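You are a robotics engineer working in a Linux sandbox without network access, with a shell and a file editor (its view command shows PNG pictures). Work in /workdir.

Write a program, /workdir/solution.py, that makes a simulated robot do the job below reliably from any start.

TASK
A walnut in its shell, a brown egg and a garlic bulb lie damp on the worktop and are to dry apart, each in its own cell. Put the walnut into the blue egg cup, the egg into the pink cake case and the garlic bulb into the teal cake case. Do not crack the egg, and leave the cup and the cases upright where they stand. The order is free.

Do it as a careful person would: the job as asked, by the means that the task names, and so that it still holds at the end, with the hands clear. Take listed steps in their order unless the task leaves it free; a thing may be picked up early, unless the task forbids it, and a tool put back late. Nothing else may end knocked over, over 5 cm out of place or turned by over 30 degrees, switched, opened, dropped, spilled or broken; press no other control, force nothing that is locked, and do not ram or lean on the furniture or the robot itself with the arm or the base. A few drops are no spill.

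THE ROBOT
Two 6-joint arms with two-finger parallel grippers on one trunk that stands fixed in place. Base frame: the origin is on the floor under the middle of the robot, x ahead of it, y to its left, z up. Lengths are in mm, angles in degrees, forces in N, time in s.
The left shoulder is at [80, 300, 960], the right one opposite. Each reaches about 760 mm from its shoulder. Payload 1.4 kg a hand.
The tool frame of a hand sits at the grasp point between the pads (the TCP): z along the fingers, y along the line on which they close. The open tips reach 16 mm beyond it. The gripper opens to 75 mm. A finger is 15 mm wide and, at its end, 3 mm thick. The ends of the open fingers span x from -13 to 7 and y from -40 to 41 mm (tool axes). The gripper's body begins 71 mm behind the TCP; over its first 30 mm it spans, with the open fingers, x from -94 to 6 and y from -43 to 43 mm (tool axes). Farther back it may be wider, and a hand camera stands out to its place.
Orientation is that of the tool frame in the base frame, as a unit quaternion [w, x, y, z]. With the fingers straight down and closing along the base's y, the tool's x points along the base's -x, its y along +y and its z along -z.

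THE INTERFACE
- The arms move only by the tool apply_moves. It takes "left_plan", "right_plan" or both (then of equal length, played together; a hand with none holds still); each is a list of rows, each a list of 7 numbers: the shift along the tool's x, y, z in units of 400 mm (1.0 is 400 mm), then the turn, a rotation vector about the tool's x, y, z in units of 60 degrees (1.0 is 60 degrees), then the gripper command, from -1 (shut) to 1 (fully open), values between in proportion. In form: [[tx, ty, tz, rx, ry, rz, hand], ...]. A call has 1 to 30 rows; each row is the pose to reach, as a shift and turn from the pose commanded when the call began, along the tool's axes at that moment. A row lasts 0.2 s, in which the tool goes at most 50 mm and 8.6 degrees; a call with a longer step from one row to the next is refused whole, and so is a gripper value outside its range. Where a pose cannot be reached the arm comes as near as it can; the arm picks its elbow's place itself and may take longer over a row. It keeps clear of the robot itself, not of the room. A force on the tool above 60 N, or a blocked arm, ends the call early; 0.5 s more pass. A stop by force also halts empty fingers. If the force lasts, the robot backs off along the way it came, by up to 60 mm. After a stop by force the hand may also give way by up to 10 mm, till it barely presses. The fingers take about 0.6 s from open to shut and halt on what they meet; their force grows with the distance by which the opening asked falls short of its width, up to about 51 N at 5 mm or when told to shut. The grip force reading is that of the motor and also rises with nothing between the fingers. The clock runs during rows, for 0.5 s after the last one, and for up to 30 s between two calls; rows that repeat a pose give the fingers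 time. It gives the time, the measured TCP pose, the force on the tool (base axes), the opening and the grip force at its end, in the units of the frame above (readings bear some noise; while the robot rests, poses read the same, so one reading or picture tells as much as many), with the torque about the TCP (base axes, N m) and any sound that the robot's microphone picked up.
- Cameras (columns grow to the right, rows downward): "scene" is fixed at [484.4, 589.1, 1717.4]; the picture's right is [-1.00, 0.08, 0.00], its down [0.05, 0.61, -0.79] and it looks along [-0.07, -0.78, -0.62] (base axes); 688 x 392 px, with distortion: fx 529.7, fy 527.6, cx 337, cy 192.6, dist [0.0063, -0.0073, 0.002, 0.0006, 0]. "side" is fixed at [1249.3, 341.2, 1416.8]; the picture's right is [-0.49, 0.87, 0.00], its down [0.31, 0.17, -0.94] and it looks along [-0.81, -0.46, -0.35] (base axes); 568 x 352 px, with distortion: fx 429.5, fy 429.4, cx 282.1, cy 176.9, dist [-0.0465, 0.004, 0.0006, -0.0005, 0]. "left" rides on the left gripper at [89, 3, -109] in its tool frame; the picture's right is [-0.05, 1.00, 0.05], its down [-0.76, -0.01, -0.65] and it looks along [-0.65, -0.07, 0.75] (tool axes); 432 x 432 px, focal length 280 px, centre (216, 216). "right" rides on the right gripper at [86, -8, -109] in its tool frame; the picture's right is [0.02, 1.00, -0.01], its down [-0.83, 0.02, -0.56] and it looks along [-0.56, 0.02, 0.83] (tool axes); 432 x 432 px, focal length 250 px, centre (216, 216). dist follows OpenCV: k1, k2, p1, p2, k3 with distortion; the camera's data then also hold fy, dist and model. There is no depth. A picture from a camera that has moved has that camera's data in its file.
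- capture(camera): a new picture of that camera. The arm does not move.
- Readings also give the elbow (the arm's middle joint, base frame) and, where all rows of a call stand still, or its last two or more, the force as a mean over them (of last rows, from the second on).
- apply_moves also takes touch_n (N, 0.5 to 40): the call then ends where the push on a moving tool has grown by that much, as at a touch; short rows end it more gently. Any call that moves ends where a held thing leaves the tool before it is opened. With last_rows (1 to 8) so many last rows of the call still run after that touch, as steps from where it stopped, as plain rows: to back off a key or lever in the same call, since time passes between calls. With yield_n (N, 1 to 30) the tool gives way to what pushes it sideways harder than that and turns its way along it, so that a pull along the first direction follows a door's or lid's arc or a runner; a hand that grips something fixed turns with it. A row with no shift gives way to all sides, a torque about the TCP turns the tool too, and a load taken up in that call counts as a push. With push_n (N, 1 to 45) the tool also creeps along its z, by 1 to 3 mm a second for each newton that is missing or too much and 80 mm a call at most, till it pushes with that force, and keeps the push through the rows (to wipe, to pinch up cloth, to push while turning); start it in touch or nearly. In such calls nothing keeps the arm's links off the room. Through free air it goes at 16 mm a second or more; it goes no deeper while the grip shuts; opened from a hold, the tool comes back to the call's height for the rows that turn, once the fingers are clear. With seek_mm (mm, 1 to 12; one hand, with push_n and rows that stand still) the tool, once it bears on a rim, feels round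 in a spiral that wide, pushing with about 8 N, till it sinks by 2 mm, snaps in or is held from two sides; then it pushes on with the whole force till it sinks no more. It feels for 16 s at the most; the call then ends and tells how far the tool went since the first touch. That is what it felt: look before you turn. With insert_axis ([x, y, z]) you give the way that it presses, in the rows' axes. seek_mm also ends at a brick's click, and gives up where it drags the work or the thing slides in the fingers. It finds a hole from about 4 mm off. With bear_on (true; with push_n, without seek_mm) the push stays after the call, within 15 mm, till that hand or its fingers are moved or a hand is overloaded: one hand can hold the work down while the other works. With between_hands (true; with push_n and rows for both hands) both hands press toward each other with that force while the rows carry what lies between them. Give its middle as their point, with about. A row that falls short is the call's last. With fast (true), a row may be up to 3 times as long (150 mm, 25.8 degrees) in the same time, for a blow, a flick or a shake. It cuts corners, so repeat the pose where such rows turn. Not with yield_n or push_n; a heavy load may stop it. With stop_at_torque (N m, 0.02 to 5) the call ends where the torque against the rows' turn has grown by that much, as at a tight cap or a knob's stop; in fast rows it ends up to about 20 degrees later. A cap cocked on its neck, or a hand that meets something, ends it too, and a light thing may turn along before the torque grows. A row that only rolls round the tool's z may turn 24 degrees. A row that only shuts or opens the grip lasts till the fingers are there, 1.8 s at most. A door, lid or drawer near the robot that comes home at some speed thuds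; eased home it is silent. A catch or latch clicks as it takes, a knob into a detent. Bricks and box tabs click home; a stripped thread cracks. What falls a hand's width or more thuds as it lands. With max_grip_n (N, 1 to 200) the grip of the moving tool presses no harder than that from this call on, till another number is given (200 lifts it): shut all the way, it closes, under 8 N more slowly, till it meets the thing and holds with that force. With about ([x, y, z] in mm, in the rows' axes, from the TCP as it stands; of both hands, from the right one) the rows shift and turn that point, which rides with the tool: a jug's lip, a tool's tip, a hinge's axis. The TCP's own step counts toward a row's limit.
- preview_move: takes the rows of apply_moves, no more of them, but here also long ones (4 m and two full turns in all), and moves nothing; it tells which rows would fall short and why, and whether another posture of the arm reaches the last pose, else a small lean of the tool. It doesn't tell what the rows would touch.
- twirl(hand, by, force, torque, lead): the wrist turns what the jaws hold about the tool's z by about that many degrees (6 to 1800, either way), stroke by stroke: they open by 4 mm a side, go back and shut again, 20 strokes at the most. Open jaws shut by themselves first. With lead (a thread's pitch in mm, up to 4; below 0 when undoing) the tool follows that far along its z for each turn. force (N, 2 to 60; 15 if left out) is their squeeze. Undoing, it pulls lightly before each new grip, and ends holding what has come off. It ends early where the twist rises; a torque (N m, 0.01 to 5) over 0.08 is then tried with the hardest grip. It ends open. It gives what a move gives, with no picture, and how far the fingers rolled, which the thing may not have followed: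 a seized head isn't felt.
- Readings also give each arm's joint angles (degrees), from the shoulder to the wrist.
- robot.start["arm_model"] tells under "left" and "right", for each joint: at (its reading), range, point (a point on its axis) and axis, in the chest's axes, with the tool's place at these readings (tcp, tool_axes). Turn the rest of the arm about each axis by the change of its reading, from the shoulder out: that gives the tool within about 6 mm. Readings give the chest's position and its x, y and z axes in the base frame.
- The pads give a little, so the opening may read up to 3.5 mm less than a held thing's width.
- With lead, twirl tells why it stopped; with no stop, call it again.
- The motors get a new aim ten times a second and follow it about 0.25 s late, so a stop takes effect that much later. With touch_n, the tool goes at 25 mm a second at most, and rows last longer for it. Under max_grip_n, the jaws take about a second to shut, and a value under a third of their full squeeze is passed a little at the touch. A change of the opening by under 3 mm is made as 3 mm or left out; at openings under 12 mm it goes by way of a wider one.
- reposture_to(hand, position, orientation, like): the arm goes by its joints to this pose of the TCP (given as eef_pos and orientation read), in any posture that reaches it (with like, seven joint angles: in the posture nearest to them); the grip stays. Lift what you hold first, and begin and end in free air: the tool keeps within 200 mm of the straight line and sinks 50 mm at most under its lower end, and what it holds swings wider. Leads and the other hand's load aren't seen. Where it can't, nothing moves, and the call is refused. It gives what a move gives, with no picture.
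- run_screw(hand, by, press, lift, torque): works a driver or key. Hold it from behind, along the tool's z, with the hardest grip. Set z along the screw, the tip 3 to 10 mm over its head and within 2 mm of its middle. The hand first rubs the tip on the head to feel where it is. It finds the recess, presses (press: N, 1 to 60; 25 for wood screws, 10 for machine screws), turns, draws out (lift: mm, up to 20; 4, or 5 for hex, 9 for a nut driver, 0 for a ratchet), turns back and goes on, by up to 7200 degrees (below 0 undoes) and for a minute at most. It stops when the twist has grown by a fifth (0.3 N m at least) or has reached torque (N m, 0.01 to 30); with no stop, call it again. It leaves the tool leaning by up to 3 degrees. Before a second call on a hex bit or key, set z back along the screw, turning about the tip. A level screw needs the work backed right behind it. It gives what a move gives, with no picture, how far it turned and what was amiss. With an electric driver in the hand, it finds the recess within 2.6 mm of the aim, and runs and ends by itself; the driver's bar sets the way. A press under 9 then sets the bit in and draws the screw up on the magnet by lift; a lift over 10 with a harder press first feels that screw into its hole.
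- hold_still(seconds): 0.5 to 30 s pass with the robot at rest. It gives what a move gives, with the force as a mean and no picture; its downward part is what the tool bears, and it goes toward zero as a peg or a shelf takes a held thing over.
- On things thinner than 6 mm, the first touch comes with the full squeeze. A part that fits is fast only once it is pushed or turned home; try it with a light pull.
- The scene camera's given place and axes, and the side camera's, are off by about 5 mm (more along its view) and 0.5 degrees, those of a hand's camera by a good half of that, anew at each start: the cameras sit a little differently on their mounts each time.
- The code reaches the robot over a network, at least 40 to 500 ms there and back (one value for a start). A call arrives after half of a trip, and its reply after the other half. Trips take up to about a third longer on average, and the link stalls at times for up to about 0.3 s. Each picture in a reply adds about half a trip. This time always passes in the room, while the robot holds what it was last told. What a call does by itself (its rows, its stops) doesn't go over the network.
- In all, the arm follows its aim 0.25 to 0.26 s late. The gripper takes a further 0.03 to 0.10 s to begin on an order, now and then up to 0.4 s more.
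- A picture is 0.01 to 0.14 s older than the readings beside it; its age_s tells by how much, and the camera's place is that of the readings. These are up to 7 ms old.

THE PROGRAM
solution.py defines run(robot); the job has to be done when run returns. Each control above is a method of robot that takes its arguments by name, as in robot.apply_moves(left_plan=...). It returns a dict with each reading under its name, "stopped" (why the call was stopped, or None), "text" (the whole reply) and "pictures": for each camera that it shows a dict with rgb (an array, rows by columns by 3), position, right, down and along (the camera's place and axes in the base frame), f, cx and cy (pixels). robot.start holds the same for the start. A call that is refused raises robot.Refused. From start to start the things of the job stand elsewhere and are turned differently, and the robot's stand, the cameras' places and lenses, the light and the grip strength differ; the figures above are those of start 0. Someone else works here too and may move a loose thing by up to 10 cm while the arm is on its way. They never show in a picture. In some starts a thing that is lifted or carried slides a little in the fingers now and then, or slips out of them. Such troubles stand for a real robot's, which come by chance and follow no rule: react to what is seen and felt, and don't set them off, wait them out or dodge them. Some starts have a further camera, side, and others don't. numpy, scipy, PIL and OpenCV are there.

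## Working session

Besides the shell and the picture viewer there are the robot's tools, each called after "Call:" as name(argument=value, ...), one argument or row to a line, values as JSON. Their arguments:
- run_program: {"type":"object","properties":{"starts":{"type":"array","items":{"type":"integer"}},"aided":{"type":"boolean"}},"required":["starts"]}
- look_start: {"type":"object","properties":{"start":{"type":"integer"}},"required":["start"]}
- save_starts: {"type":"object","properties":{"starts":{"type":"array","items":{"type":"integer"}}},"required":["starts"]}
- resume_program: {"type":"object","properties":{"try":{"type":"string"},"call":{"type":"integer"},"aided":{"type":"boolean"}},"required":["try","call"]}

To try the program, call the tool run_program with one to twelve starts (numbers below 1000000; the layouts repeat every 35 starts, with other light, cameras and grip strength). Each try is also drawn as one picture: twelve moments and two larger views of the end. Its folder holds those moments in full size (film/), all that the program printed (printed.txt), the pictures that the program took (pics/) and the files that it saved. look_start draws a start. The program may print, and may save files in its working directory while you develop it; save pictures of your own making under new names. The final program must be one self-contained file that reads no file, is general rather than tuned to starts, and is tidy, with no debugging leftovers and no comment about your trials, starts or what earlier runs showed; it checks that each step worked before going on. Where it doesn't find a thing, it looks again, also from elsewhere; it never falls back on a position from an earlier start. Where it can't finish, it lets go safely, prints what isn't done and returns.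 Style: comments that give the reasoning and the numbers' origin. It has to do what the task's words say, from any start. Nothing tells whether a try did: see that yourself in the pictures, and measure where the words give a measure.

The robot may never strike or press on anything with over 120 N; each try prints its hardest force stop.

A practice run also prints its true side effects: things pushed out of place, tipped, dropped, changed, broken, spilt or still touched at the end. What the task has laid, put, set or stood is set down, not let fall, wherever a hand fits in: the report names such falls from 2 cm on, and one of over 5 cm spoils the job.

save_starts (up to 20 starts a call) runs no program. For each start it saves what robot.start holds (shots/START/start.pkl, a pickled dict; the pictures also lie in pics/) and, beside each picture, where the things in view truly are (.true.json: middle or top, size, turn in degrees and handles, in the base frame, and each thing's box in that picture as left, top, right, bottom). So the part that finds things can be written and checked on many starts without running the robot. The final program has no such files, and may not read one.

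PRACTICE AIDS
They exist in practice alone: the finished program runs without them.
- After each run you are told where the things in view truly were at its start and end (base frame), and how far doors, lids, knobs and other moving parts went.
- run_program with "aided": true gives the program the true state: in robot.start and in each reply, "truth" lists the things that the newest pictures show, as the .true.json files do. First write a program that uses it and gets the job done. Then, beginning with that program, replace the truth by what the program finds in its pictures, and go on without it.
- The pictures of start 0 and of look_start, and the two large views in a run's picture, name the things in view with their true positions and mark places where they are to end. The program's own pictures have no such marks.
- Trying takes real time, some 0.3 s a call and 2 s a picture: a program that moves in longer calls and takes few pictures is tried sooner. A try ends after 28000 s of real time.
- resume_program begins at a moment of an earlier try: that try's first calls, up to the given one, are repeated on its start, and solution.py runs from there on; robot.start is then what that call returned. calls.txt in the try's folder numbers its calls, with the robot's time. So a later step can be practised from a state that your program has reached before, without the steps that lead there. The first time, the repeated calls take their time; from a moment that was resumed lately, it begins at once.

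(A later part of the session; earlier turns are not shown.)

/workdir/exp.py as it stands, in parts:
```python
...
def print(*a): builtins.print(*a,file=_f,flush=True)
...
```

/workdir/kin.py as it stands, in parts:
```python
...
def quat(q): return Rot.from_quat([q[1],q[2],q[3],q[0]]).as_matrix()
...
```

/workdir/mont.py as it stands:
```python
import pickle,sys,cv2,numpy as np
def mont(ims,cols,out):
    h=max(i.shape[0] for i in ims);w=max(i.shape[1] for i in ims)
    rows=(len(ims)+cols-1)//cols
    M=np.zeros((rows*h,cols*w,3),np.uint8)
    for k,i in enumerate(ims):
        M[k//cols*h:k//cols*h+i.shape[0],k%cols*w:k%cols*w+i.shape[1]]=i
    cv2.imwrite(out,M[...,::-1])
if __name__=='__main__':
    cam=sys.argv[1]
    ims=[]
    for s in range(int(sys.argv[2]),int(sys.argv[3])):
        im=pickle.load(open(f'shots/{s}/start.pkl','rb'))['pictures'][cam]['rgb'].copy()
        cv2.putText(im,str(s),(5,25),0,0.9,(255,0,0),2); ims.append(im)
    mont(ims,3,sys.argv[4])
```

View /workdir/v/a.png

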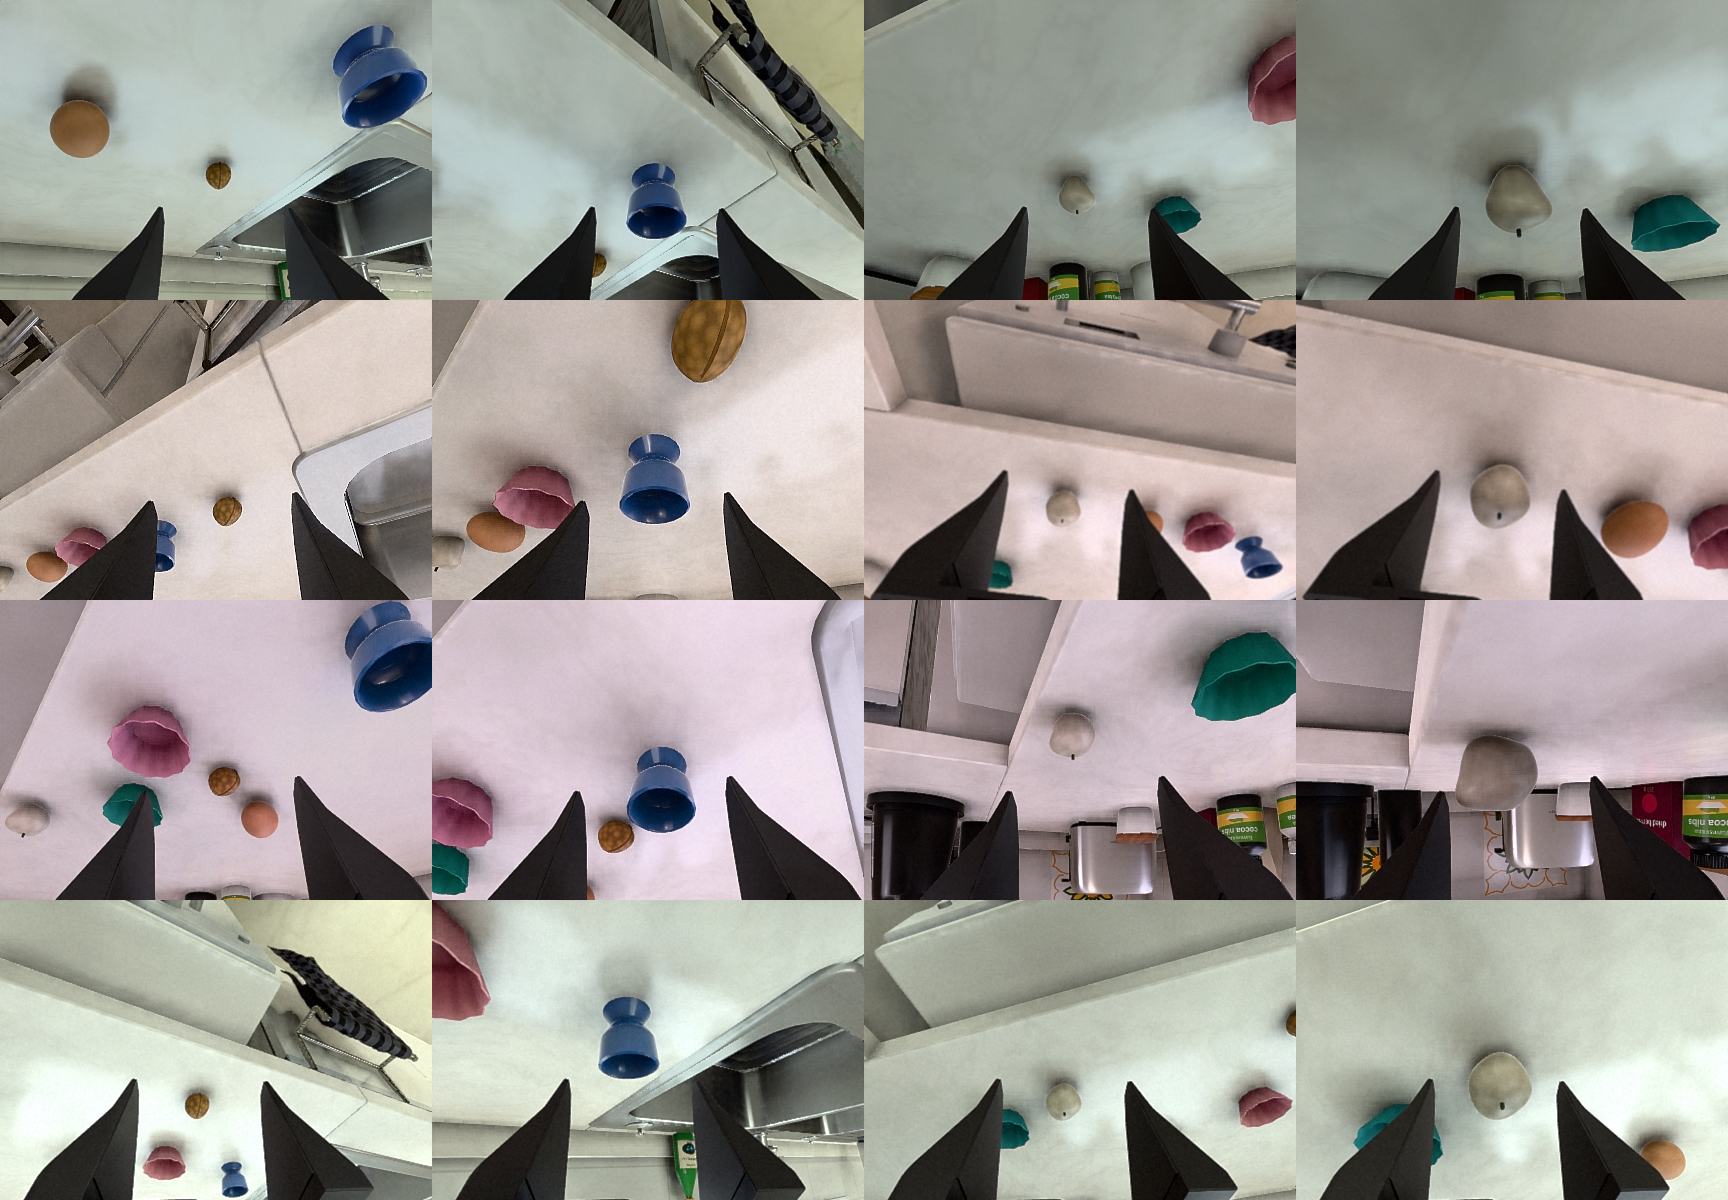

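```bash
cd /workdir; cat > col.py <<'E'
import pickle,json,cv2,numpy as np
from mont import mont
np.set_printoptions(precision=2,suppress=True,linewidth=200)
def chroma(rgb,s=.7):
    l=np.log(cv2.GaussianBlur(rgb.astype('f4'),(0,0),s)+8)
    return np.dstack([l[...,0]-l[...,1],l[...,1]-l[...,2],l.mean(-1)])
V=[[] for _ in range(6)];ims=[]
for s in range(40):
    d=pickle.load(open(f'shots/{s}/start.pkl','rb'));t=json.load(open(f'shots/{s}/pics/000_scene.true.json'))['things'][:6]
    rgb=d['pictures']['scene']['rgb'];c=chroma(rgb)
    for k,x in enumerate(t):
        l,tp,r,b=x['box'];u,v=(l+r)//2,(tp+b)//2;w=(r-l)//4
        bg=np.median(c[max(v-25,0):v+25,max(u-25,0):u+25].reshape(-1,3),0)
        V[k].append(np.median(c[v-w:v+w,u-w:u+w].reshape(-1,3),0)-bg)
        if k==4 and s<24:
            y=((c-bg)@[.5,1,0]);y=np.clip(128+y*900,0,255).astype('u1')
            g=lambda i:cv2.resize(cv2.getRectSubPix(i,(44,44),(u,v)),None,fx=3,fy=3,interpolation=cv2.INTER_NEAREST)
            ims+=[g(rgb),g(np.dstack([y]*3))]
for k in range(6): a=np.array(V[k]);print(t[k]['name'],a.mean(0),a.min(0),a.max(0))
mont(ims,12,'v/a.png')
ims=[]
for s in (0,35,8,17,23,32):
    st,L=pickle.load(open(f'runs/005_start{s}/log.pkl','rb'))
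    for i in (20,23):
        rgb=L[i-(s==23)]['pic']['rgb'];c=chroma(rgb,1);bg=np.median(c[80:220,130:310].reshape(-1,3),0)
        y=((c-bg)@[.5,1,0]);y=np.clip(128+y*700,0,255).astype('u1');ims.append(np.dstack([y]*3)[50:280,90:350])
mont(ims,6,'v/b.png')
E
python3 col.py
```

```text
walnut [ 0.3   0.54 -0.85] [ 0.23  0.38 -1.24] [ 0.39  0.81 -0.64]
egg cup [-0.36 -0.44 -1.25] [-0.58 -0.6  -1.85] [-0.19 -0.33 -0.53]
egg [ 0.34  0.26 -0.44] [ 0.27  0.16 -0.75] [ 0.43  0.42 -0.23]
silicone cake case [ 0.56 -0.2  -0.79] [ 0.37 -0.43 -1.14] [ 0.81 -0.08 -0.35]
garlic [ 0.03  0.06 -0.11] [ 0.02  0.04 -0.29] [0.06 0.11 0.11]
silicone cake case [-1.6  -0.02 -1.4 ] [-2.11 -0.15 -1.8 ] [-1.22  0.09 -0.81]
```

View /workdir/v/a.png

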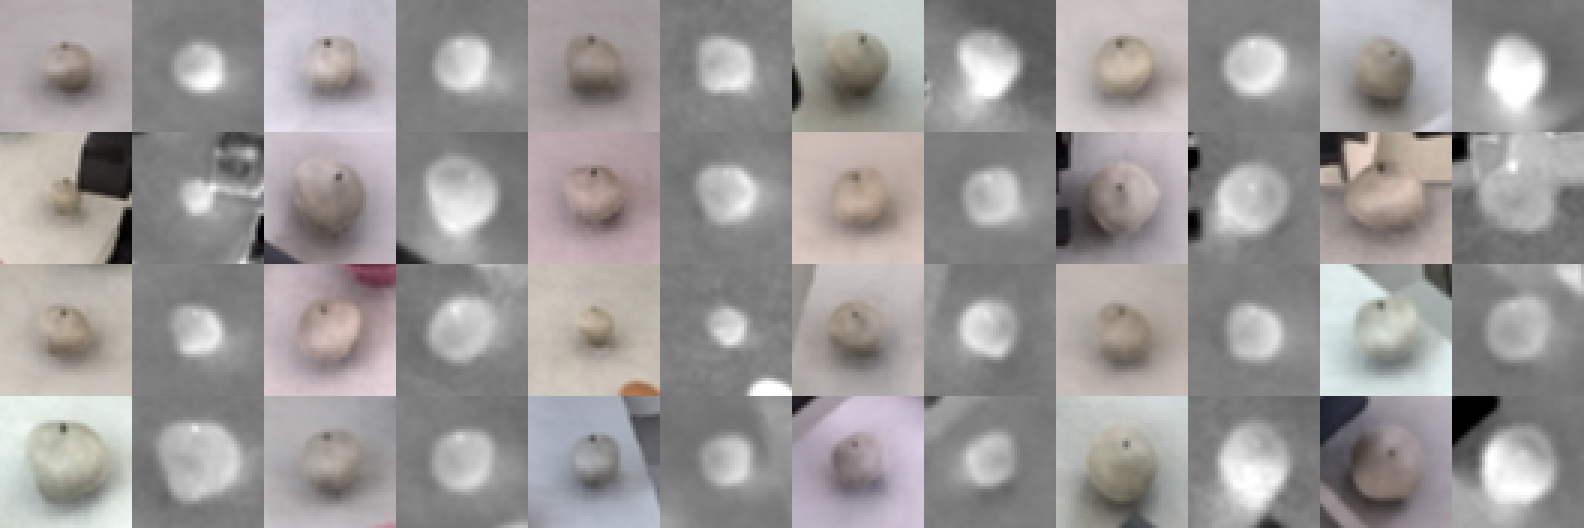

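View /workdir/v/b.png

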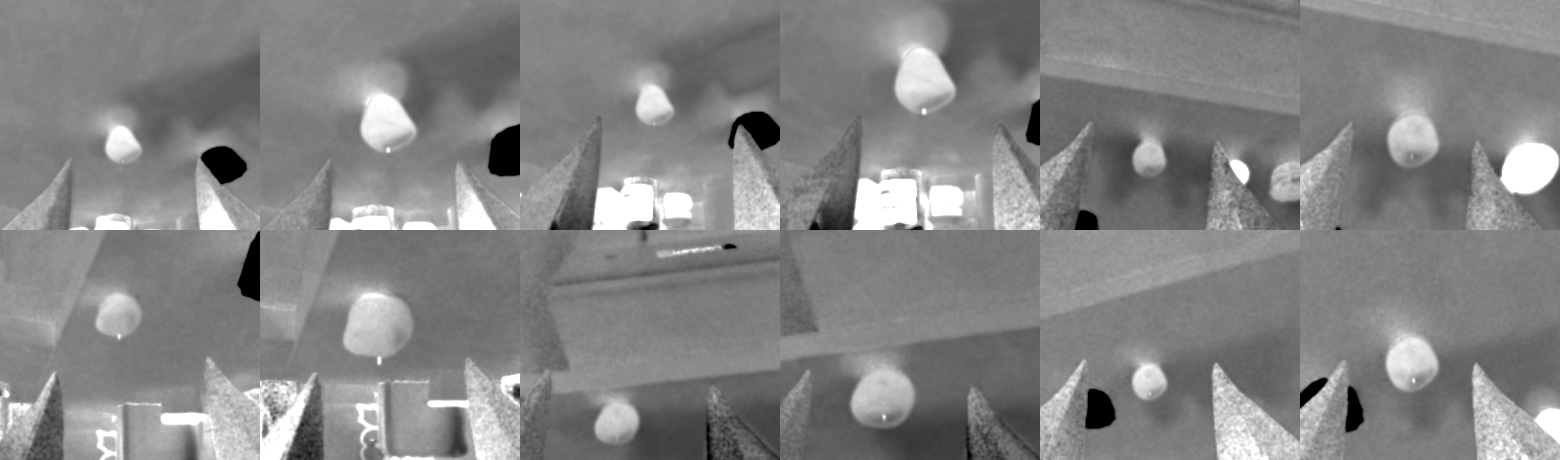

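```bash
cd /workdir; cat > per0.py <<'E'
import numpy as np,cv2,pickle
from kin import *
from scipy import ndimage as ndi
HUE={'walnut':(49,85),'cup':(-155,-95),'egg':(16,49),'pink':(-60,10),'teal':(150,200)}
NAMES=['walnut','cup','egg','pink','garlic','teal']
def chroma(rgb,s=.8):
    l=np.log(cv2.GaussianBlur(rgb.astype('f4'),(0,0),s)+8)
    c=np.dstack([l[...,0]-l[...,1],l[...,1]-l[...,2],l.mean(-1)])
    f=c.reshape(-1,3)[::7];f=f[(f[:,2]>np.percentile(f[:,2],50))&(f[:,2]<np.percentile(f[:,2],92))]
    return c-np.median(f,0)
if __name__=='__main__':
    from mont import mont
    ims=[]
    for s in (0,35,8,17,23,32):
        st,L=pickle.load(open(f'runs/005_start{s}/log.pkl','rb'))
        for i in (0,10,14):
            c=chroma(L[i]['pic']['rgb'],1.);h=np.degrees(np.arctan2(c[...,1],c[...,0]));m=np.hypot(c[...,0],c[...,1])
            im=cv2.applyColorMap(np.clip((h+10)*255/100,0,255).astype('u1'),cv2.COLORMAP_JET)[...,::-1].copy();im[m<.2]=L[i]['pic']['rgb'][m<.2]
            ims.append(cv2.resize(im[:300],None,fx=.75,fy=.75))
    mont(ims,6,'v/a.png')
E
python3 per0.py
```

```text
(no output)
```

View /workdir/v/a.png

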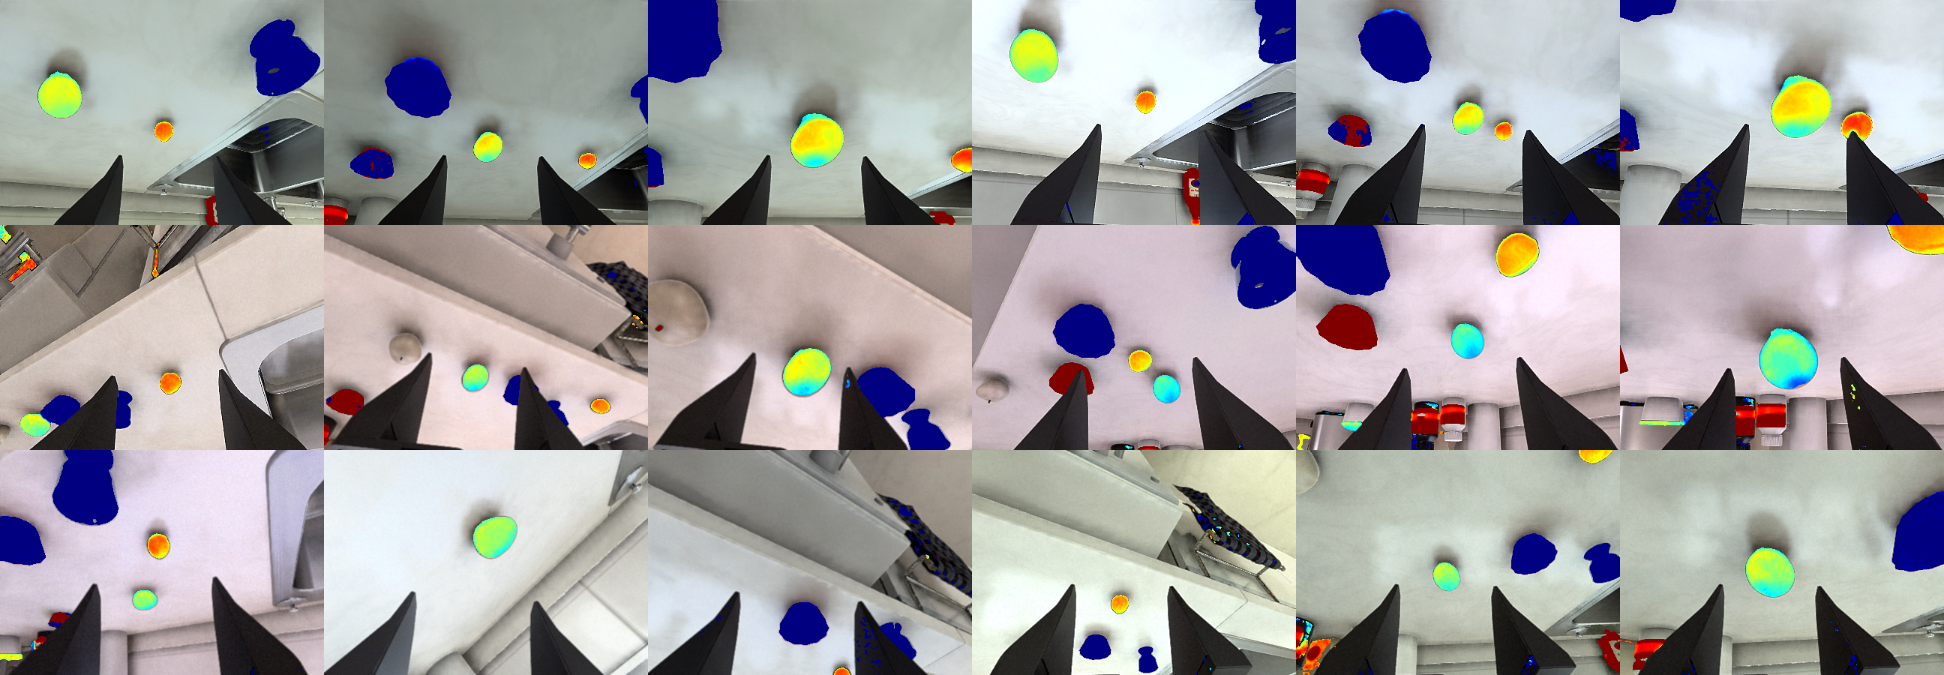

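```bash
cd /workdir; mkdir -p src; cat > src/10_things.py <<'E'
import cv2
import numpy as np
from scipy import ndimage
from scipy.spatial.transform import Rotation

UP = np.array([0.0, 0.0, 1.0])
HANDS = ("left", "right")

# ------------------------------------------------------------------ things

JOBS = {"walnut": "blue cup", "egg": "pink case", "garlic": "teal case"}
# Nominal sizes; each thing's own scale is fitted from the pictures. The loose
# things are ellipsoids (half length, half width, half height), the cells are
# stacks of circles (radius, height over the worktop).
HALF_AXES = {"walnut": (16.6, 14.0, 14.0), "egg": (27.1, 20.8, 20.2),
             "garlic": (19.5, 19.5, 19.5)}
CASE = ((22.0, 0.0), (32.0, 30.0))
CIRCLES = {"blue cup": ((18.0, 0.0), (20.0, 26.0), (23.0, 46.0)),
           "pink case": CASE, "teal case": CASE}
NAMES = (*HALF_AXES, *CIRCLES)
# Colour against the white worktop, in the plane of log(R/G) and log(G/B),
# which cancels cast and exposure: hue, its tolerance (degrees), least chroma.
COLOURS = {"walnut": (63, 24, 0.25), "egg": (38, 27, 0.18),
           "blue cup": (-128, 32, 0.22), "pink case": (-22, 30, 0.22),
           "teal case": (180, 25, 0.45)}


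def unit(v):
    return v / np.maximum(np.linalg.norm(v, axis=-1, keepdims=True), 1e-9)


def turn(rotation_vector):
    """Rotation matrices of rotation vectors in degrees."""
    return Rotation.from_rotvec(rotation_vector, degrees=True).as_matrix()


def turn_of(matrix):
    return Rotation.from_matrix(matrix).as_rotvec(degrees=True)


def half_height(name):
    return HALF_AXES[name][2] if name in HALF_AXES else CIRCLES[name][-1][1] / 2


def extent(name, directions, heading=None):
    """How far the thing reaches from its middle along unit directions."""
    x, y, z = np.moveaxis(directions, -1, 0)
    if name in CIRCLES:
        return np.max([r * np.hypot(x, y) + (h - half_height(name)) * z
                       for r, h in CIRCLES[name]], axis=0)
    a, b, c = HALF_AXES[name]
    if heading is None:
        a, b, heading = (a + b) / 2, (a + b) / 2, 0.0
    cos, sin = np.cos(np.radians(heading)), np.sin(np.radians(heading))
    return np.sqrt((a * (x * cos + y * sin)) ** 2 + (b * (y * cos - x * sin)) ** 2 + (c * z) ** 2)


E
cat > src/20_arm.py <<'E'
# -------------------------------------------------------- the arm's geometry

# Links as robot.start["arm_model"] gives them. The last two joint axes cross
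# at WRIST (tool frame), so the inverse kinematics has a closed form.
SHOULDER_OUT, UPPER_ARM, FOREARM, FOREARM_BEND, WRIST_LINK = 20.0, 264.0, 252.25, 13.76, 74.0
WRIST = np.array([-44.0, 0.0, -166.3])
PIVOT = {"left": np.array([60.0, 300.0, 960.0]), "right": np.array([60.0, -300.0, 960.0])}
# Swing, shoulder, elbow (from straight on), wrist pitch, wrist yaw, roll.
JOINT_LOW = np.array([-148.0, -88.0, FOREARM_BEND + 4, -88.0, -88.0, -118.0])
JOINT_HIGH = np.array([148.0, 118.0, 175.0, 88.0, 88.0, 118.0])
OPEN = 75.0


def attitude(azimuth, tilt, roll):
    """Tool axes: fingers tilted from straight down toward an azimuth, then rolled."""
    angles = np.stack(np.broadcast_arrays(azimuth, 180.0 - np.asarray(tilt), roll), -1)
    return Rotation.from_euler("ZYZ", angles, degrees=True).as_matrix()


def forward(hand, joints):
    """TCP places and tool axes for rows of joint angles."""
    swing, shoulder, elbow, pitch, yaw, roll = np.atleast_2d(joints).T
    lean = shoulder + elbow + pitch
    links = np.radians([shoulder, shoulder + elbow - FOREARM_BEND, lean])
    lengths = np.array([UPPER_ARM, FOREARM, WRIST_LINK])
    plane = turn(swing[:, None] * UP)
    in_plane = np.stack([SHOULDER_OUT + lengths @ np.sin(links), 0 * swing, lengths @ np.cos(links)], -1)
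    axes = plane @ Rotation.from_euler("YXZ", np.c_[lean, yaw, roll], degrees=True).as_matrix()
    return PIVOT[hand] + np.einsum("nij,nj->ni", plane, in_plane) - axes @ WRIST, axes


def inverse(hand, places, axes, margin=0.5):
    """Joint angles for rows of poses, and which of the poses can be reached."""
    axes = np.reshape(axes, (-1, 3, 3))
    wrist = places + axes @ WRIST - PIVOT[hand]
    swing = np.degrees(np.arctan2(wrist[:, 1], wrist[:, 0]))
    m = turn(-swing[:, None] * UP) @ axes
    lean = np.arctan2(m[:, 0, 2], m[:, 2, 2]) % (2 * np.pi)
    yaw, roll = -np.arcsin(np.clip(m[:, 1, 2], -1, 1)), np.arctan2(m[:, 1, 0], m[:, 1, 1])
    out = np.hypot(wrist[:, 0], wrist[:, 1]) - SHOULDER_OUT - WRIST_LINK * np.sin(lean)
    up = wrist[:, 2] - WRIST_LINK * np.cos(lean)
    cos = (out ** 2 + up ** 2 - UPPER_ARM ** 2 - FOREARM ** 2) / (2 * UPPER_ARM * FOREARM)
    bend = np.arccos(np.clip(cos, -1, 1))
    shoulder = np.arctan2(out, up) - np.arctan2(FOREARM * np.sin(bend), UPPER_ARM + FOREARM * np.cos(bend))
    elbow = bend + np.radians(FOREARM_BEND)
    joints = np.c_[swing, np.degrees([shoulder, elbow, lean - shoulder - elbow, yaw, roll]).T]
    return joints, np.all((joints > JOINT_LOW + margin) & (joints < JOINT_HIGH - margin), axis=1)


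# A finger is a wedge: (z, least x, greatest x, thickness) of its sections in
# the tool frame, from the data sheet and its outline in the hand camera.
FINGER = np.array([(16, -5, 5, 3.0), (0, -16, 7, 4.5), (-16, -27, 7, 6.5),
                   (-38, -43, 8, 16.0), (-62, -60, 9, 25.0)])


def finger_corners(side, opening):
    """Corners of the sections of one finger (side -1 or 1): sections x 4 x 3."""
    return np.array([[(x, side * (opening / 2 + t), z) for x in (low, high) for t in (0, thickness)]
                     for z, low, high, thickness in FINGER])


E
cat > src/30_vision.py <<'E'
# ------------------------------------------------------------------ pictures

class View:
    """One picture with its camera's pose and lens."""

    def __init__(self, camera, picture):
        self.camera = camera
        self.origin = np.array(picture["position"], float)
        rows = [picture["right"], picture["down"], picture["along"]]
        self.axes = Rotation.from_matrix(np.transpose(rows)).as_matrix()
        # The given centre counts from the picture's corner, array indices
        # from the first pixel's middle: half a pixel apart.
        self.lens = np.array([[picture["f"], 0, picture["cx"] - 0.5],
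                              [0, picture.get("fy", picture["f"]), picture["cy"] - 0.5], [0, 0, 1]])
        self.distortion = np.array(picture.get("dist", np.zeros(5)), float)
        self.rgb = cv2.GaussianBlur(np.asarray(picture["rgb"], np.float32), (0, 0), 0.8)
        # The added 8 grey levels keep the grain of dark parts from reading as colour.
        red, green, blue = np.moveaxis(np.log(self.rgb + 8), -1, 0)
        colour = np.dstack([red - green, green - blue, (red + green + blue) / 3])
        # The brighter half of a picture of this white kitchen is its white point.
        some = colour.reshape(-1, 3)[::7]
        self.colour = colour - np.median(some[some[:, 2] >= np.median(some[:, 2])], axis=0)
        self.hidden = np.zeros(self.rgb.shape[:2], np.uint8)

    def project(self, points):
        """Pixels of base-frame points; far outside for those not before the lens."""
        local = (points - self.origin) @ self.axes
        x, y = np.moveaxis(local[..., :2] / np.maximum(local[..., 2:], 1e-3), -1, 0)
        k1, k2, p1, p2, k3 = self.distortion[:5]
        behind = (local[..., 2] < 5) | (x * x + y * y > 6)
        x, y = np.where(behind, 0, x), np.where(behind, 0, y)
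        r2 = x * x + y * y
        radial = 1 + r2 * (k1 + r2 * (k2 + r2 * k3))
        bent = np.stack([x * radial + 2 * p1 * x * y + p2 * (r2 + 2 * x * x),
                         y * radial + p1 * (r2 + 2 * y * y) + 2 * p2 * x * y], -1)
        return np.where(behind[..., None], -1e4, bent * np.diag(self.lens)[:2] + self.lens[:2, 2])

    def rays(self, pixels):
        """Unit rays, in the camera's axes, through pixels."""
        flat = cv2.undistortPoints(np.reshape(pixels, (-1, 1, 2)).astype(float), self.lens, self.distortion)
        return unit(np.c_[flat[:, 0], np.ones(len(flat))])

    def shows(self, pixels):
        """Which pixels are in the picture and not behind the own gripper."""
        height, width = self.hidden.shape
        u, v = np.moveaxis(np.rint(pixels).astype(int), -1, 0)
        inside = (u > 0) & (u < width - 1) & (v > 0) & (v < height - 1)
        return inside & (self.hidden[np.clip(v, 0, height - 1), np.clip(u, 0, width - 1)] == 0)

    def hide(self, points, grow=2):
        """Mark the convex outline of the points as showing nothing behind it."""
        pixels = self.project(np.reshape(points, (-1, 3)))
        pixels = pixels[pixels[:, 0] > -1e3]
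        if len(pixels) > 2:
            hull = cv2.convexHull(np.rint(pixels).astype(np.int32))
            cv2.fillConvexPoly(self.hidden, hull, 1)
            cv2.polylines(self.hidden, [hull], True, 1, 2 * grow)

    def rim(self, name, middles, count, heading=None):
        """Offsets from the thing's middle to a rough outline that faces the camera."""
        sight = unit(middles - self.origin)
        across = unit(np.cross(sight, UP))
        angles = np.linspace(0, 2 * np.pi, count, endpoint=False)[:, None]
        spokes = across[..., None, :] * np.cos(angles) + np.cross(sight, across)[..., None, :] * np.sin(angles)
        return spokes * extent(name, spokes, heading)[..., None]


def sample(image, pixels):
    at = [pixels[..., 1], pixels[..., 0]]
    return np.stack([ndimage.map_coordinates(image[..., k], at, order=1, mode="nearest") for k in range(3)], -1)


def chroma(colour):
    return np.hypot(colour[..., 0], colour[..., 1])


def hue_error(colour, hue):
    return np.abs((np.degrees(np.arctan2(colour[..., 1], colour[..., 0])) - hue + 180) % 360 - 180)


def warmth(colour):
    """Yellowness; garlic has 0.05 to 0.15 more of it than the worktop beside it."""
    return 0.5 * colour[..., 0] + colour[..., 1]


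def pale(colour):
    """Neither coloured nor as dark as the gripper: worktop, wall or garlic."""
    return (chroma(colour) < 0.3) & (colour[..., 2] > -1.15)


def has_colour(name, colour):
    hue, tolerance, least = COLOURS[name]
    darkest = -2.4 if name in CIRCLES else -1.8
    return (hue_error(colour, hue) < tolerance) & (chroma(colour) > least) & (colour[..., 2] > darkest)


def match(view, name, middles):
    """Score, up to about 1, for the thing being at each of the places.

    Along 12 spokes its colour has to show inside the outline and end outside
    it, so size tells the egg from the walnut and both from woodwork.
    """
    middles = np.atleast_2d(middles)
    rings = np.array([0.3, 0.68, 1.4])[:, None, None, None]
    pixels = view.project(middles[:, None] + rings * view.rim(name, middles, 12))
    colour, shown = sample(view.colour, pixels), view.shows(pixels)

    def mean(values, where):
        return (values * where).sum((0, 2)) / np.maximum(where.sum((0, 2)), 1)

    inner = np.stack([mean(colour[:2, ..., k], shown[:2]) for k in range(3)], -1)
    if name == "garlic":
        around = shown[2:] & pale(colour[2:])
        step = np.clip((warmth(colour[:2]) - warmth(colour[2:])) / 0.05, -1, 4)
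        step = np.where(pale(colour[:2]), np.tanh(1.3 * step), -1)
        score = mean(step, around & shown[:2]) * np.minimum(1, (around & shown[:2]).sum((0, 2)) / 14)
        outer = np.stack([mean(colour[2:, ..., k], around) for k in range(3)], -1)
        score -= np.clip((hue_error(inner - outer, 62) - 20) / 40, 0, 1)
    else:
        own = has_colour(name, colour)
        score = mean(own[:2], shown[:2]) - mean(own[2:], shown[2:])
        score -= 0.15 * np.minimum(hue_error(inner, COLOURS[name][0]) / COLOURS[name][1], 2) ** 2
        score -= 0.15 * mean(~pale(colour[2:]), shown[2:])
    return score * np.clip(shown[:2].mean((0, 2)) * 2, 0, 1) * (0.9 + 0.1 * shown[:2].mean((0, 2)))


def best_match(view, name, middles):
    """The middle of the best scoring cluster of places, and its score."""
    scores = match(view, name, middles)
    top = np.argmax(scores)
    near = (scores > scores[top] - 0.06) & (np.linalg.norm(middles - middles[top], axis=1) < 20)
    return middles[near].mean(0), scores[top]


def search_near(view, name, middle, reach):
    """Search across the line of sight, up to reach mm from where the thing is expected."""
    sight = unit(middle - view.origin)
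    across = unit(np.cross(sight, UP))
    steps = np.arange(-reach, reach + 1, 2.5)
    grid = np.stack(np.meshgrid(steps, steps), -1).reshape(-1, 2)
    grid = grid[np.linalg.norm(grid, axis=1) <= reach]
    return best_match(view, name, middle + grid @ [across, np.cross(sight, across)])


def search_worktop(view, name, spots):
    """Search the spots (points on the worktop) for the thing."""
    middles = spots + half_height(name) * UP
    pixels = view.project(middles)
    colour = sample(view.colour, pixels)
    likely = view.shows(pixels) & (pale(colour) if name == "garlic" else has_colour(name, colour))
    if not likely.any():
        return None, 0.0
    return best_match(view, name, middles[likely])


def outline(view, name, middle, heading=None):
    """Normals (camera axes) of the planes through the lens that graze the thing.

    The edge is sought on 72 spokes. Only the stretches against a plain
    background count, so a partly covered thing is still measured rightly.
    """
    centre = view.project(middle)
    spokes = view.project(middle + view.rim(name, middle, 72, heading)) - centre
    length = np.linalg.norm(spokes, axis=1)
    if length.max() > 150 or length.min() < 3:
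        return np.empty((0, 3))
    way = unit(spokes)[:, None]
    shares = np.linspace(0.45 if name in CIRCLES else 0.65, 1.4, 100)
    pixels = centre + shares[:, None] * spokes[:, None]
    gap = 2.0 if length.mean() < 15 else 3.0
    inner, outer = sample(view.colour, pixels - gap * way), sample(view.colour, pixels + gap * way)
    slope = np.linalg.norm(sample(view.rgb, pixels + 0.7 * way) - sample(view.rgb, pixels - 0.7 * way), axis=-1)
    if name == "garlic":
        fall = warmth(sample(view.colour, pixels - 1.2 * way) - sample(view.colour, pixels + 1.2 * way))
        strength = pale(inner) * np.where(pale(outer), 500 * fall + 0.2 * slope * (fall > 0), slope)
        strength = ndimage.gaussian_filter1d(strength, 0.8, axis=0, mode="wrap")
    else:
        ends = ~has_colour(name, outer) | (chroma(outer) < 0.6 * chroma(inner))
        strength = slope * ndimage.uniform_filter1d(1.0 * (has_colour(name, inner) & ends), 3, axis=1)
    spoke, found = np.arange(72), strength.argmax(1)
    usual = ndimage.median_filter(found, 5, mode="wrap")
    found = np.where(np.abs(shares[found] - shares[usual]) > 0.06, usual, found)
    edge = pixels[spoke, found]
    good = (strength.max(1) > 6) & pale(outer[spoke, found])
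    good &= view.shows(edge + gap * way[:, 0]) & view.shows(edge)
    rays = view.rays(edge)
    sight = view.rays(centre)[0]
    flat = rays / (rays @ sight)[:, None] - sight
    first = unit(flat[0])
    angles = np.linspace(0, 2 * np.pi, 24, endpoint=False)[:, None]
    directions = first * np.cos(angles) + np.cross(sight, first) * np.sin(angles)
    reach = np.where(good, directions @ flat.T, -np.inf)
    # An outermost point at the end of a visible stretch is no true tangent.
    true = (good & np.roll(good, 1) & np.roll(good, -1))[reach.argmax(1)]
    return unit(directions[true] - reach.max(1)[true, None] * sight)


E
cat > t_scene.py <<'E'
import glob,os,pickle,json,time,sys
exec(''.join(open(f).read() for f in sorted(glob.glob('src/[123]*.py'))))
ORD=['walnut','blue cup','egg','pink case','garlic','teal case']
g=np.stack(np.meshgrid(np.arange(-200,950,5.),np.arange(-1150,1150,5.),[910.]),-1).reshape(-1,3)
r=np.min([np.linalg.norm((g-PIVOT[h])[:,:2],axis=1) for h in HANDS],0);g=g[(r<850)&(r>220)]
lo={n:[] for n in ORD};hi={n:[] for n in ORD};t0=time.time()
for s in sorted(int(os.path.basename(p)) for p in glob.glob('shots/*')):
    d=pickle.load(open(f'shots/{s}/start.pkl','rb'));T=json.load(open(f'shots/{s}/pics/000_scene.true.json'))['things'][:6]
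    for cam in sys.argv[1:]:
        if cam not in d['pictures']: continue
        v=View(cam,d['pictures'][cam])
        for n,t in zip(ORD,T):
            m,sc=search_worktop(v,n,g);e=np.linalg.norm((m-t['centre'])[:2]) if m is not None else 999
            m2,sc2=search_worktop(v,n,g[np.linalg.norm((g-t['centre'])[:,:2],axis=1)>70])
            lo[n].append(sc);hi[n].append(sc2)
            if e>40 or sc<.7 or sc2>sc-.2: print(s,cam,n,round(e),round(sc,2),round(sc2,2),m2 if m2 is None else m2.round())
for n in ORD: print(n,np.percentile(lo[n],[0,10,50]).round(2),np.percentile(hi[n],[50,90,100]).round(2))
print(time.time()-t0)
E
python3 t_scene.py scene
```

```text
0 scene garlic 22 0.96 0.78 [ 275. -475.  930.]
3 scene garlic 9 0.98 0.97 [706. 206. 930.]
4 scene garlic 4 0.98 0.85 [245. 135. 930.]
5 scene garlic 10 0.99 0.92 [ 658. -185.  930.]
6 scene garlic 20 0.97 0.84 [268.  18. 930.]
8 scene garlic 12 0.93 0.75 [377. 167. 930.]
9 scene walnut 6 1.0 0.95 [  55. -958.  924.]
9 scene garlic 4 0.91 0.86 [650. -32. 930.]
10 scene garlic 6 0.94 0.84 [ 375. -415.  930.]
11 scene garlic 910 0.78 0.78 [117. 541. 930.]
12 scene garlic 11 0.95 0.76 [  88. -528.  930.]
13 scene garlic 17 0.93 0.75 [  90. -958.  930.]
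14 scene egg 42 1.0 0.34 [ 260. -406.  930.]
14 scene garlic 50 0.98 0.97 [  -2. -932.  930.]
14 scene teal case 42 1.0 0.46 [ 698. -351.  925.]
15 scene garlic 7 0.96 0.79 [ 340. -440.  930.]
16 scene garlic 10 0.95 0.83 [  140. -1018.   930.]
17 scene garlic 9 0.87 0.82 [ -34. -680.  930.]
18 scene egg 16 1.0 0.83 [ 719. -740.  930.]
18 scene garlic 15 0.94 0.81 [ -93. -937.  930.]
19 scene garlic 5 0.92 0.79 [ -25. -945.  930.]
20 scene garlic 5 0.94 0.85 [-165. -957.  930.]
21 scene garlic 11 0.9 0.83 [ 30. 875. 930.]
22 scene garlic 20 0.97 0.91 [ 675. -192.  930.]
24 scene garlic 18 0.94 0.88 [ 265. -405.  930.]
25 scene garlic 9 0.89 0.83 [162. 628. 930.]
26 scene garlic 14 0.96 0.85 [588.  18. 930.]
28 scene blue cup 18 1.0 0.83 [548.  32. 933.]
28 scene garlic 11 0.91 0.86 [433. 832. 930.]
29 scene garlic 14 0.97 0.78 [680. -78. 930.]
30 scene blue cup 2 0.97 0.78 [-52.   3. 933.]
30 scene garlic 3 0.97 0.77 [400. 491. 930.]
31 scene garlic 6 0.97 0.84 [ 553. -263.  930.]
32 scene garlic 26 0.97 0.81 [  -35. -1020.   930.]
35 scene egg 9 1.0 0.84 [ 630. -898.  930.]
36 scene garlic 18 0.96 0.84 [ 242. -490.  930.]
37 scene garlic 3 0.9 0.85 [307. 531. 930.]
38 scene garlic 12 0.97 0.81 [766. 224. 930.]
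39 scene garlic 7 0.85 0.7 [605. 694. 930.]
walnut [0.96 0.98 1.  ] [0.59 0.7  0.95]
blue cup [0.92 0.95 0.99] [0.27 0.69 0.83]
egg [0.96 0.98 1.  ] [0.65 0.71 0.84]
pink case [0.96 0.99 1.  ] [0.   0.1  0.49]
garlic [0.78 0.9  0.95] [0.81 0.88 0.97]
teal case [0.99 1.   1.  ] [0.   0.01 0.46]
29.637431383132935
```

```bash
cd /workdir; cat > t_meas.py <<'E'
import glob,os,pickle,json,time,sys
exec(''.join(open(f).read() for f in sorted(glob.glob('src/[123]*.py'))))
from kin import quat
from mont import mont
ORD=['walnut','blue cup','egg','pink case','garlic','teal case']
END={0:([632,-26,928],-168),35:([632,-153,928],-158),8:([462,83,928],128),17:([574,340,923],128)}
def hide_gripper(v,p,R,w=75,grow=5):
    for sd in(-1,1):
        c=finger_corners(sd,w)@R.T+p
        for k in range(len(c)-1): v.hide(c[k:k+2],grow)
    v.hide(np.array([(x,y,z) for x in(-94,9) for y in(-50,50) for z in(-64,-100)])@R.T+p,grow)
def draw(im,v,N,mid,col=(255,0,0),z=1):
    c=unit((mid-v.origin)@v.axes)
    for n in N:
        t=unit(c-n*(n@c));w=np.cross(n,t)*.012
        a=(v.project(v.origin+100*np.array([t-w,t+w])@v.axes.T)+.5)*z-.5
        cv2.line(im,*[tuple(np.rint(x*16).astype(int)) for x in a],col,1,cv2.LINE_AA,4)
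if __name__=='__main__':
  D={};crops=[]
  for s in (0,35,8,17,23,32):
    st,L=pickle.load(open(f'runs/005_start{s}/log.pkl','rb'));T=st['truth'][:6];D[s]=[]
    for i,e in enumerate(L):
        h=e['h'];v=View(h,e['pic']);p=np.array(e['read'][h+'_eef_pos']);R=quat(e['read'][h+'_orientation']);hide_gripper(v,p,R)
        obs=[]
        for n,t in zip(ORD,T):
            best=None
            for j,(c,yaw) in enumerate([(t['centre'],t['yaw'])]+([END[s]] if n=='walnut' and s in END else [])):
                c=np.array(c,float);m,sc=search_near(v,n,c,min(.14*np.linalg.norm(c-v.origin),35))
                sc2=sc-np.linalg.norm(m-c)/200
                if best is None or sc2>best[0]: best=(sc2,m,c,yaw,j)
            sc,m,c,yaw,j=best
            if sc>.5:
                N=outline(v,n,m,yaw)
                if len(N)>=6:
                    obs.append((n,j,c,yaw,N,t['size']))
                    if np.random.rand()<.16:
                        im=cv2.resize(e['pic']['rgb'],None,fx=3,fy=3);draw(im,v,N,m,z=3);u=v.project(m)*3;sz=int(3*v.lens[0,0]*max(t['size'])*1.7/np.linalg.norm(m-v.origin))
                        crops.append(cv2.resize(cv2.getRectSubPix(im,(sz,sz),tuple(np.clip(u,0,1290))),(160,160),interpolation=cv2.INTER_AREA))
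        D[s].append(dict(h=h,p=p,R=R,C=v.origin,A=v.axes,obs=obs,q=inverse(h,p,R)[0][0],cmd=e['cmd'],zt=T[0]['foot_top_z'][0]))
    print(s,[len(d['obs']) for d in D[s]])
  pickle.dump(D,open('meas.pkl','wb'));mont(crops[:72],12,'v/a.png')
E
python3 t_meas.py
```

```text
0 [3, 2, 2, 1, 1, 3, 1, 3, 2, 1, 4, 5, 4, 4, 3, 5, 4, 3, 2, 2, 3, 3, 2, 2, 2, 4, 2, 2, 1, 1]
35 [2, 2, 2, 1, 1, 3, 2, 3, 2, 2, 4, 3, 4, 3, 3, 4, 3, 3, 2, 2, 2, 2, 2, 2, 2, 2, 1, 2, 1, 1]
8 [5, 3, 5, 3, 4, 5, 5, 5, 5, 4, 4, 4, 6, 5, 4, 5, 3, 4, 3, 3, 3, 4, 4, 3, 3, 1, 1, 1, 1, 1]
17 [6, 5, 5, 3, 4, 5, 3, 5, 4, 4, 4, 3, 3, 2, 1, 4, 6, 2, 4, 3, 2, 2, 1, 1, 1, 4, 4, 3, 4, 2]
23 [4, 3, 5, 3, 3, 5, 4, 4, 4, 5, 1, 1, 1, 0, 1, 1, 2, 3, 2, 1, 2, 1, 1, 1, 1, 1, 1, 1, 1]
32 [3, 2, 2, 4, 2, 2, 2, 2, 2, 1, 4, 3, 2, 2, 2, 3, 4, 4, 3, 3, 3, 4, 3, 2, 2, 3, 3, 2, 2, 2]
```

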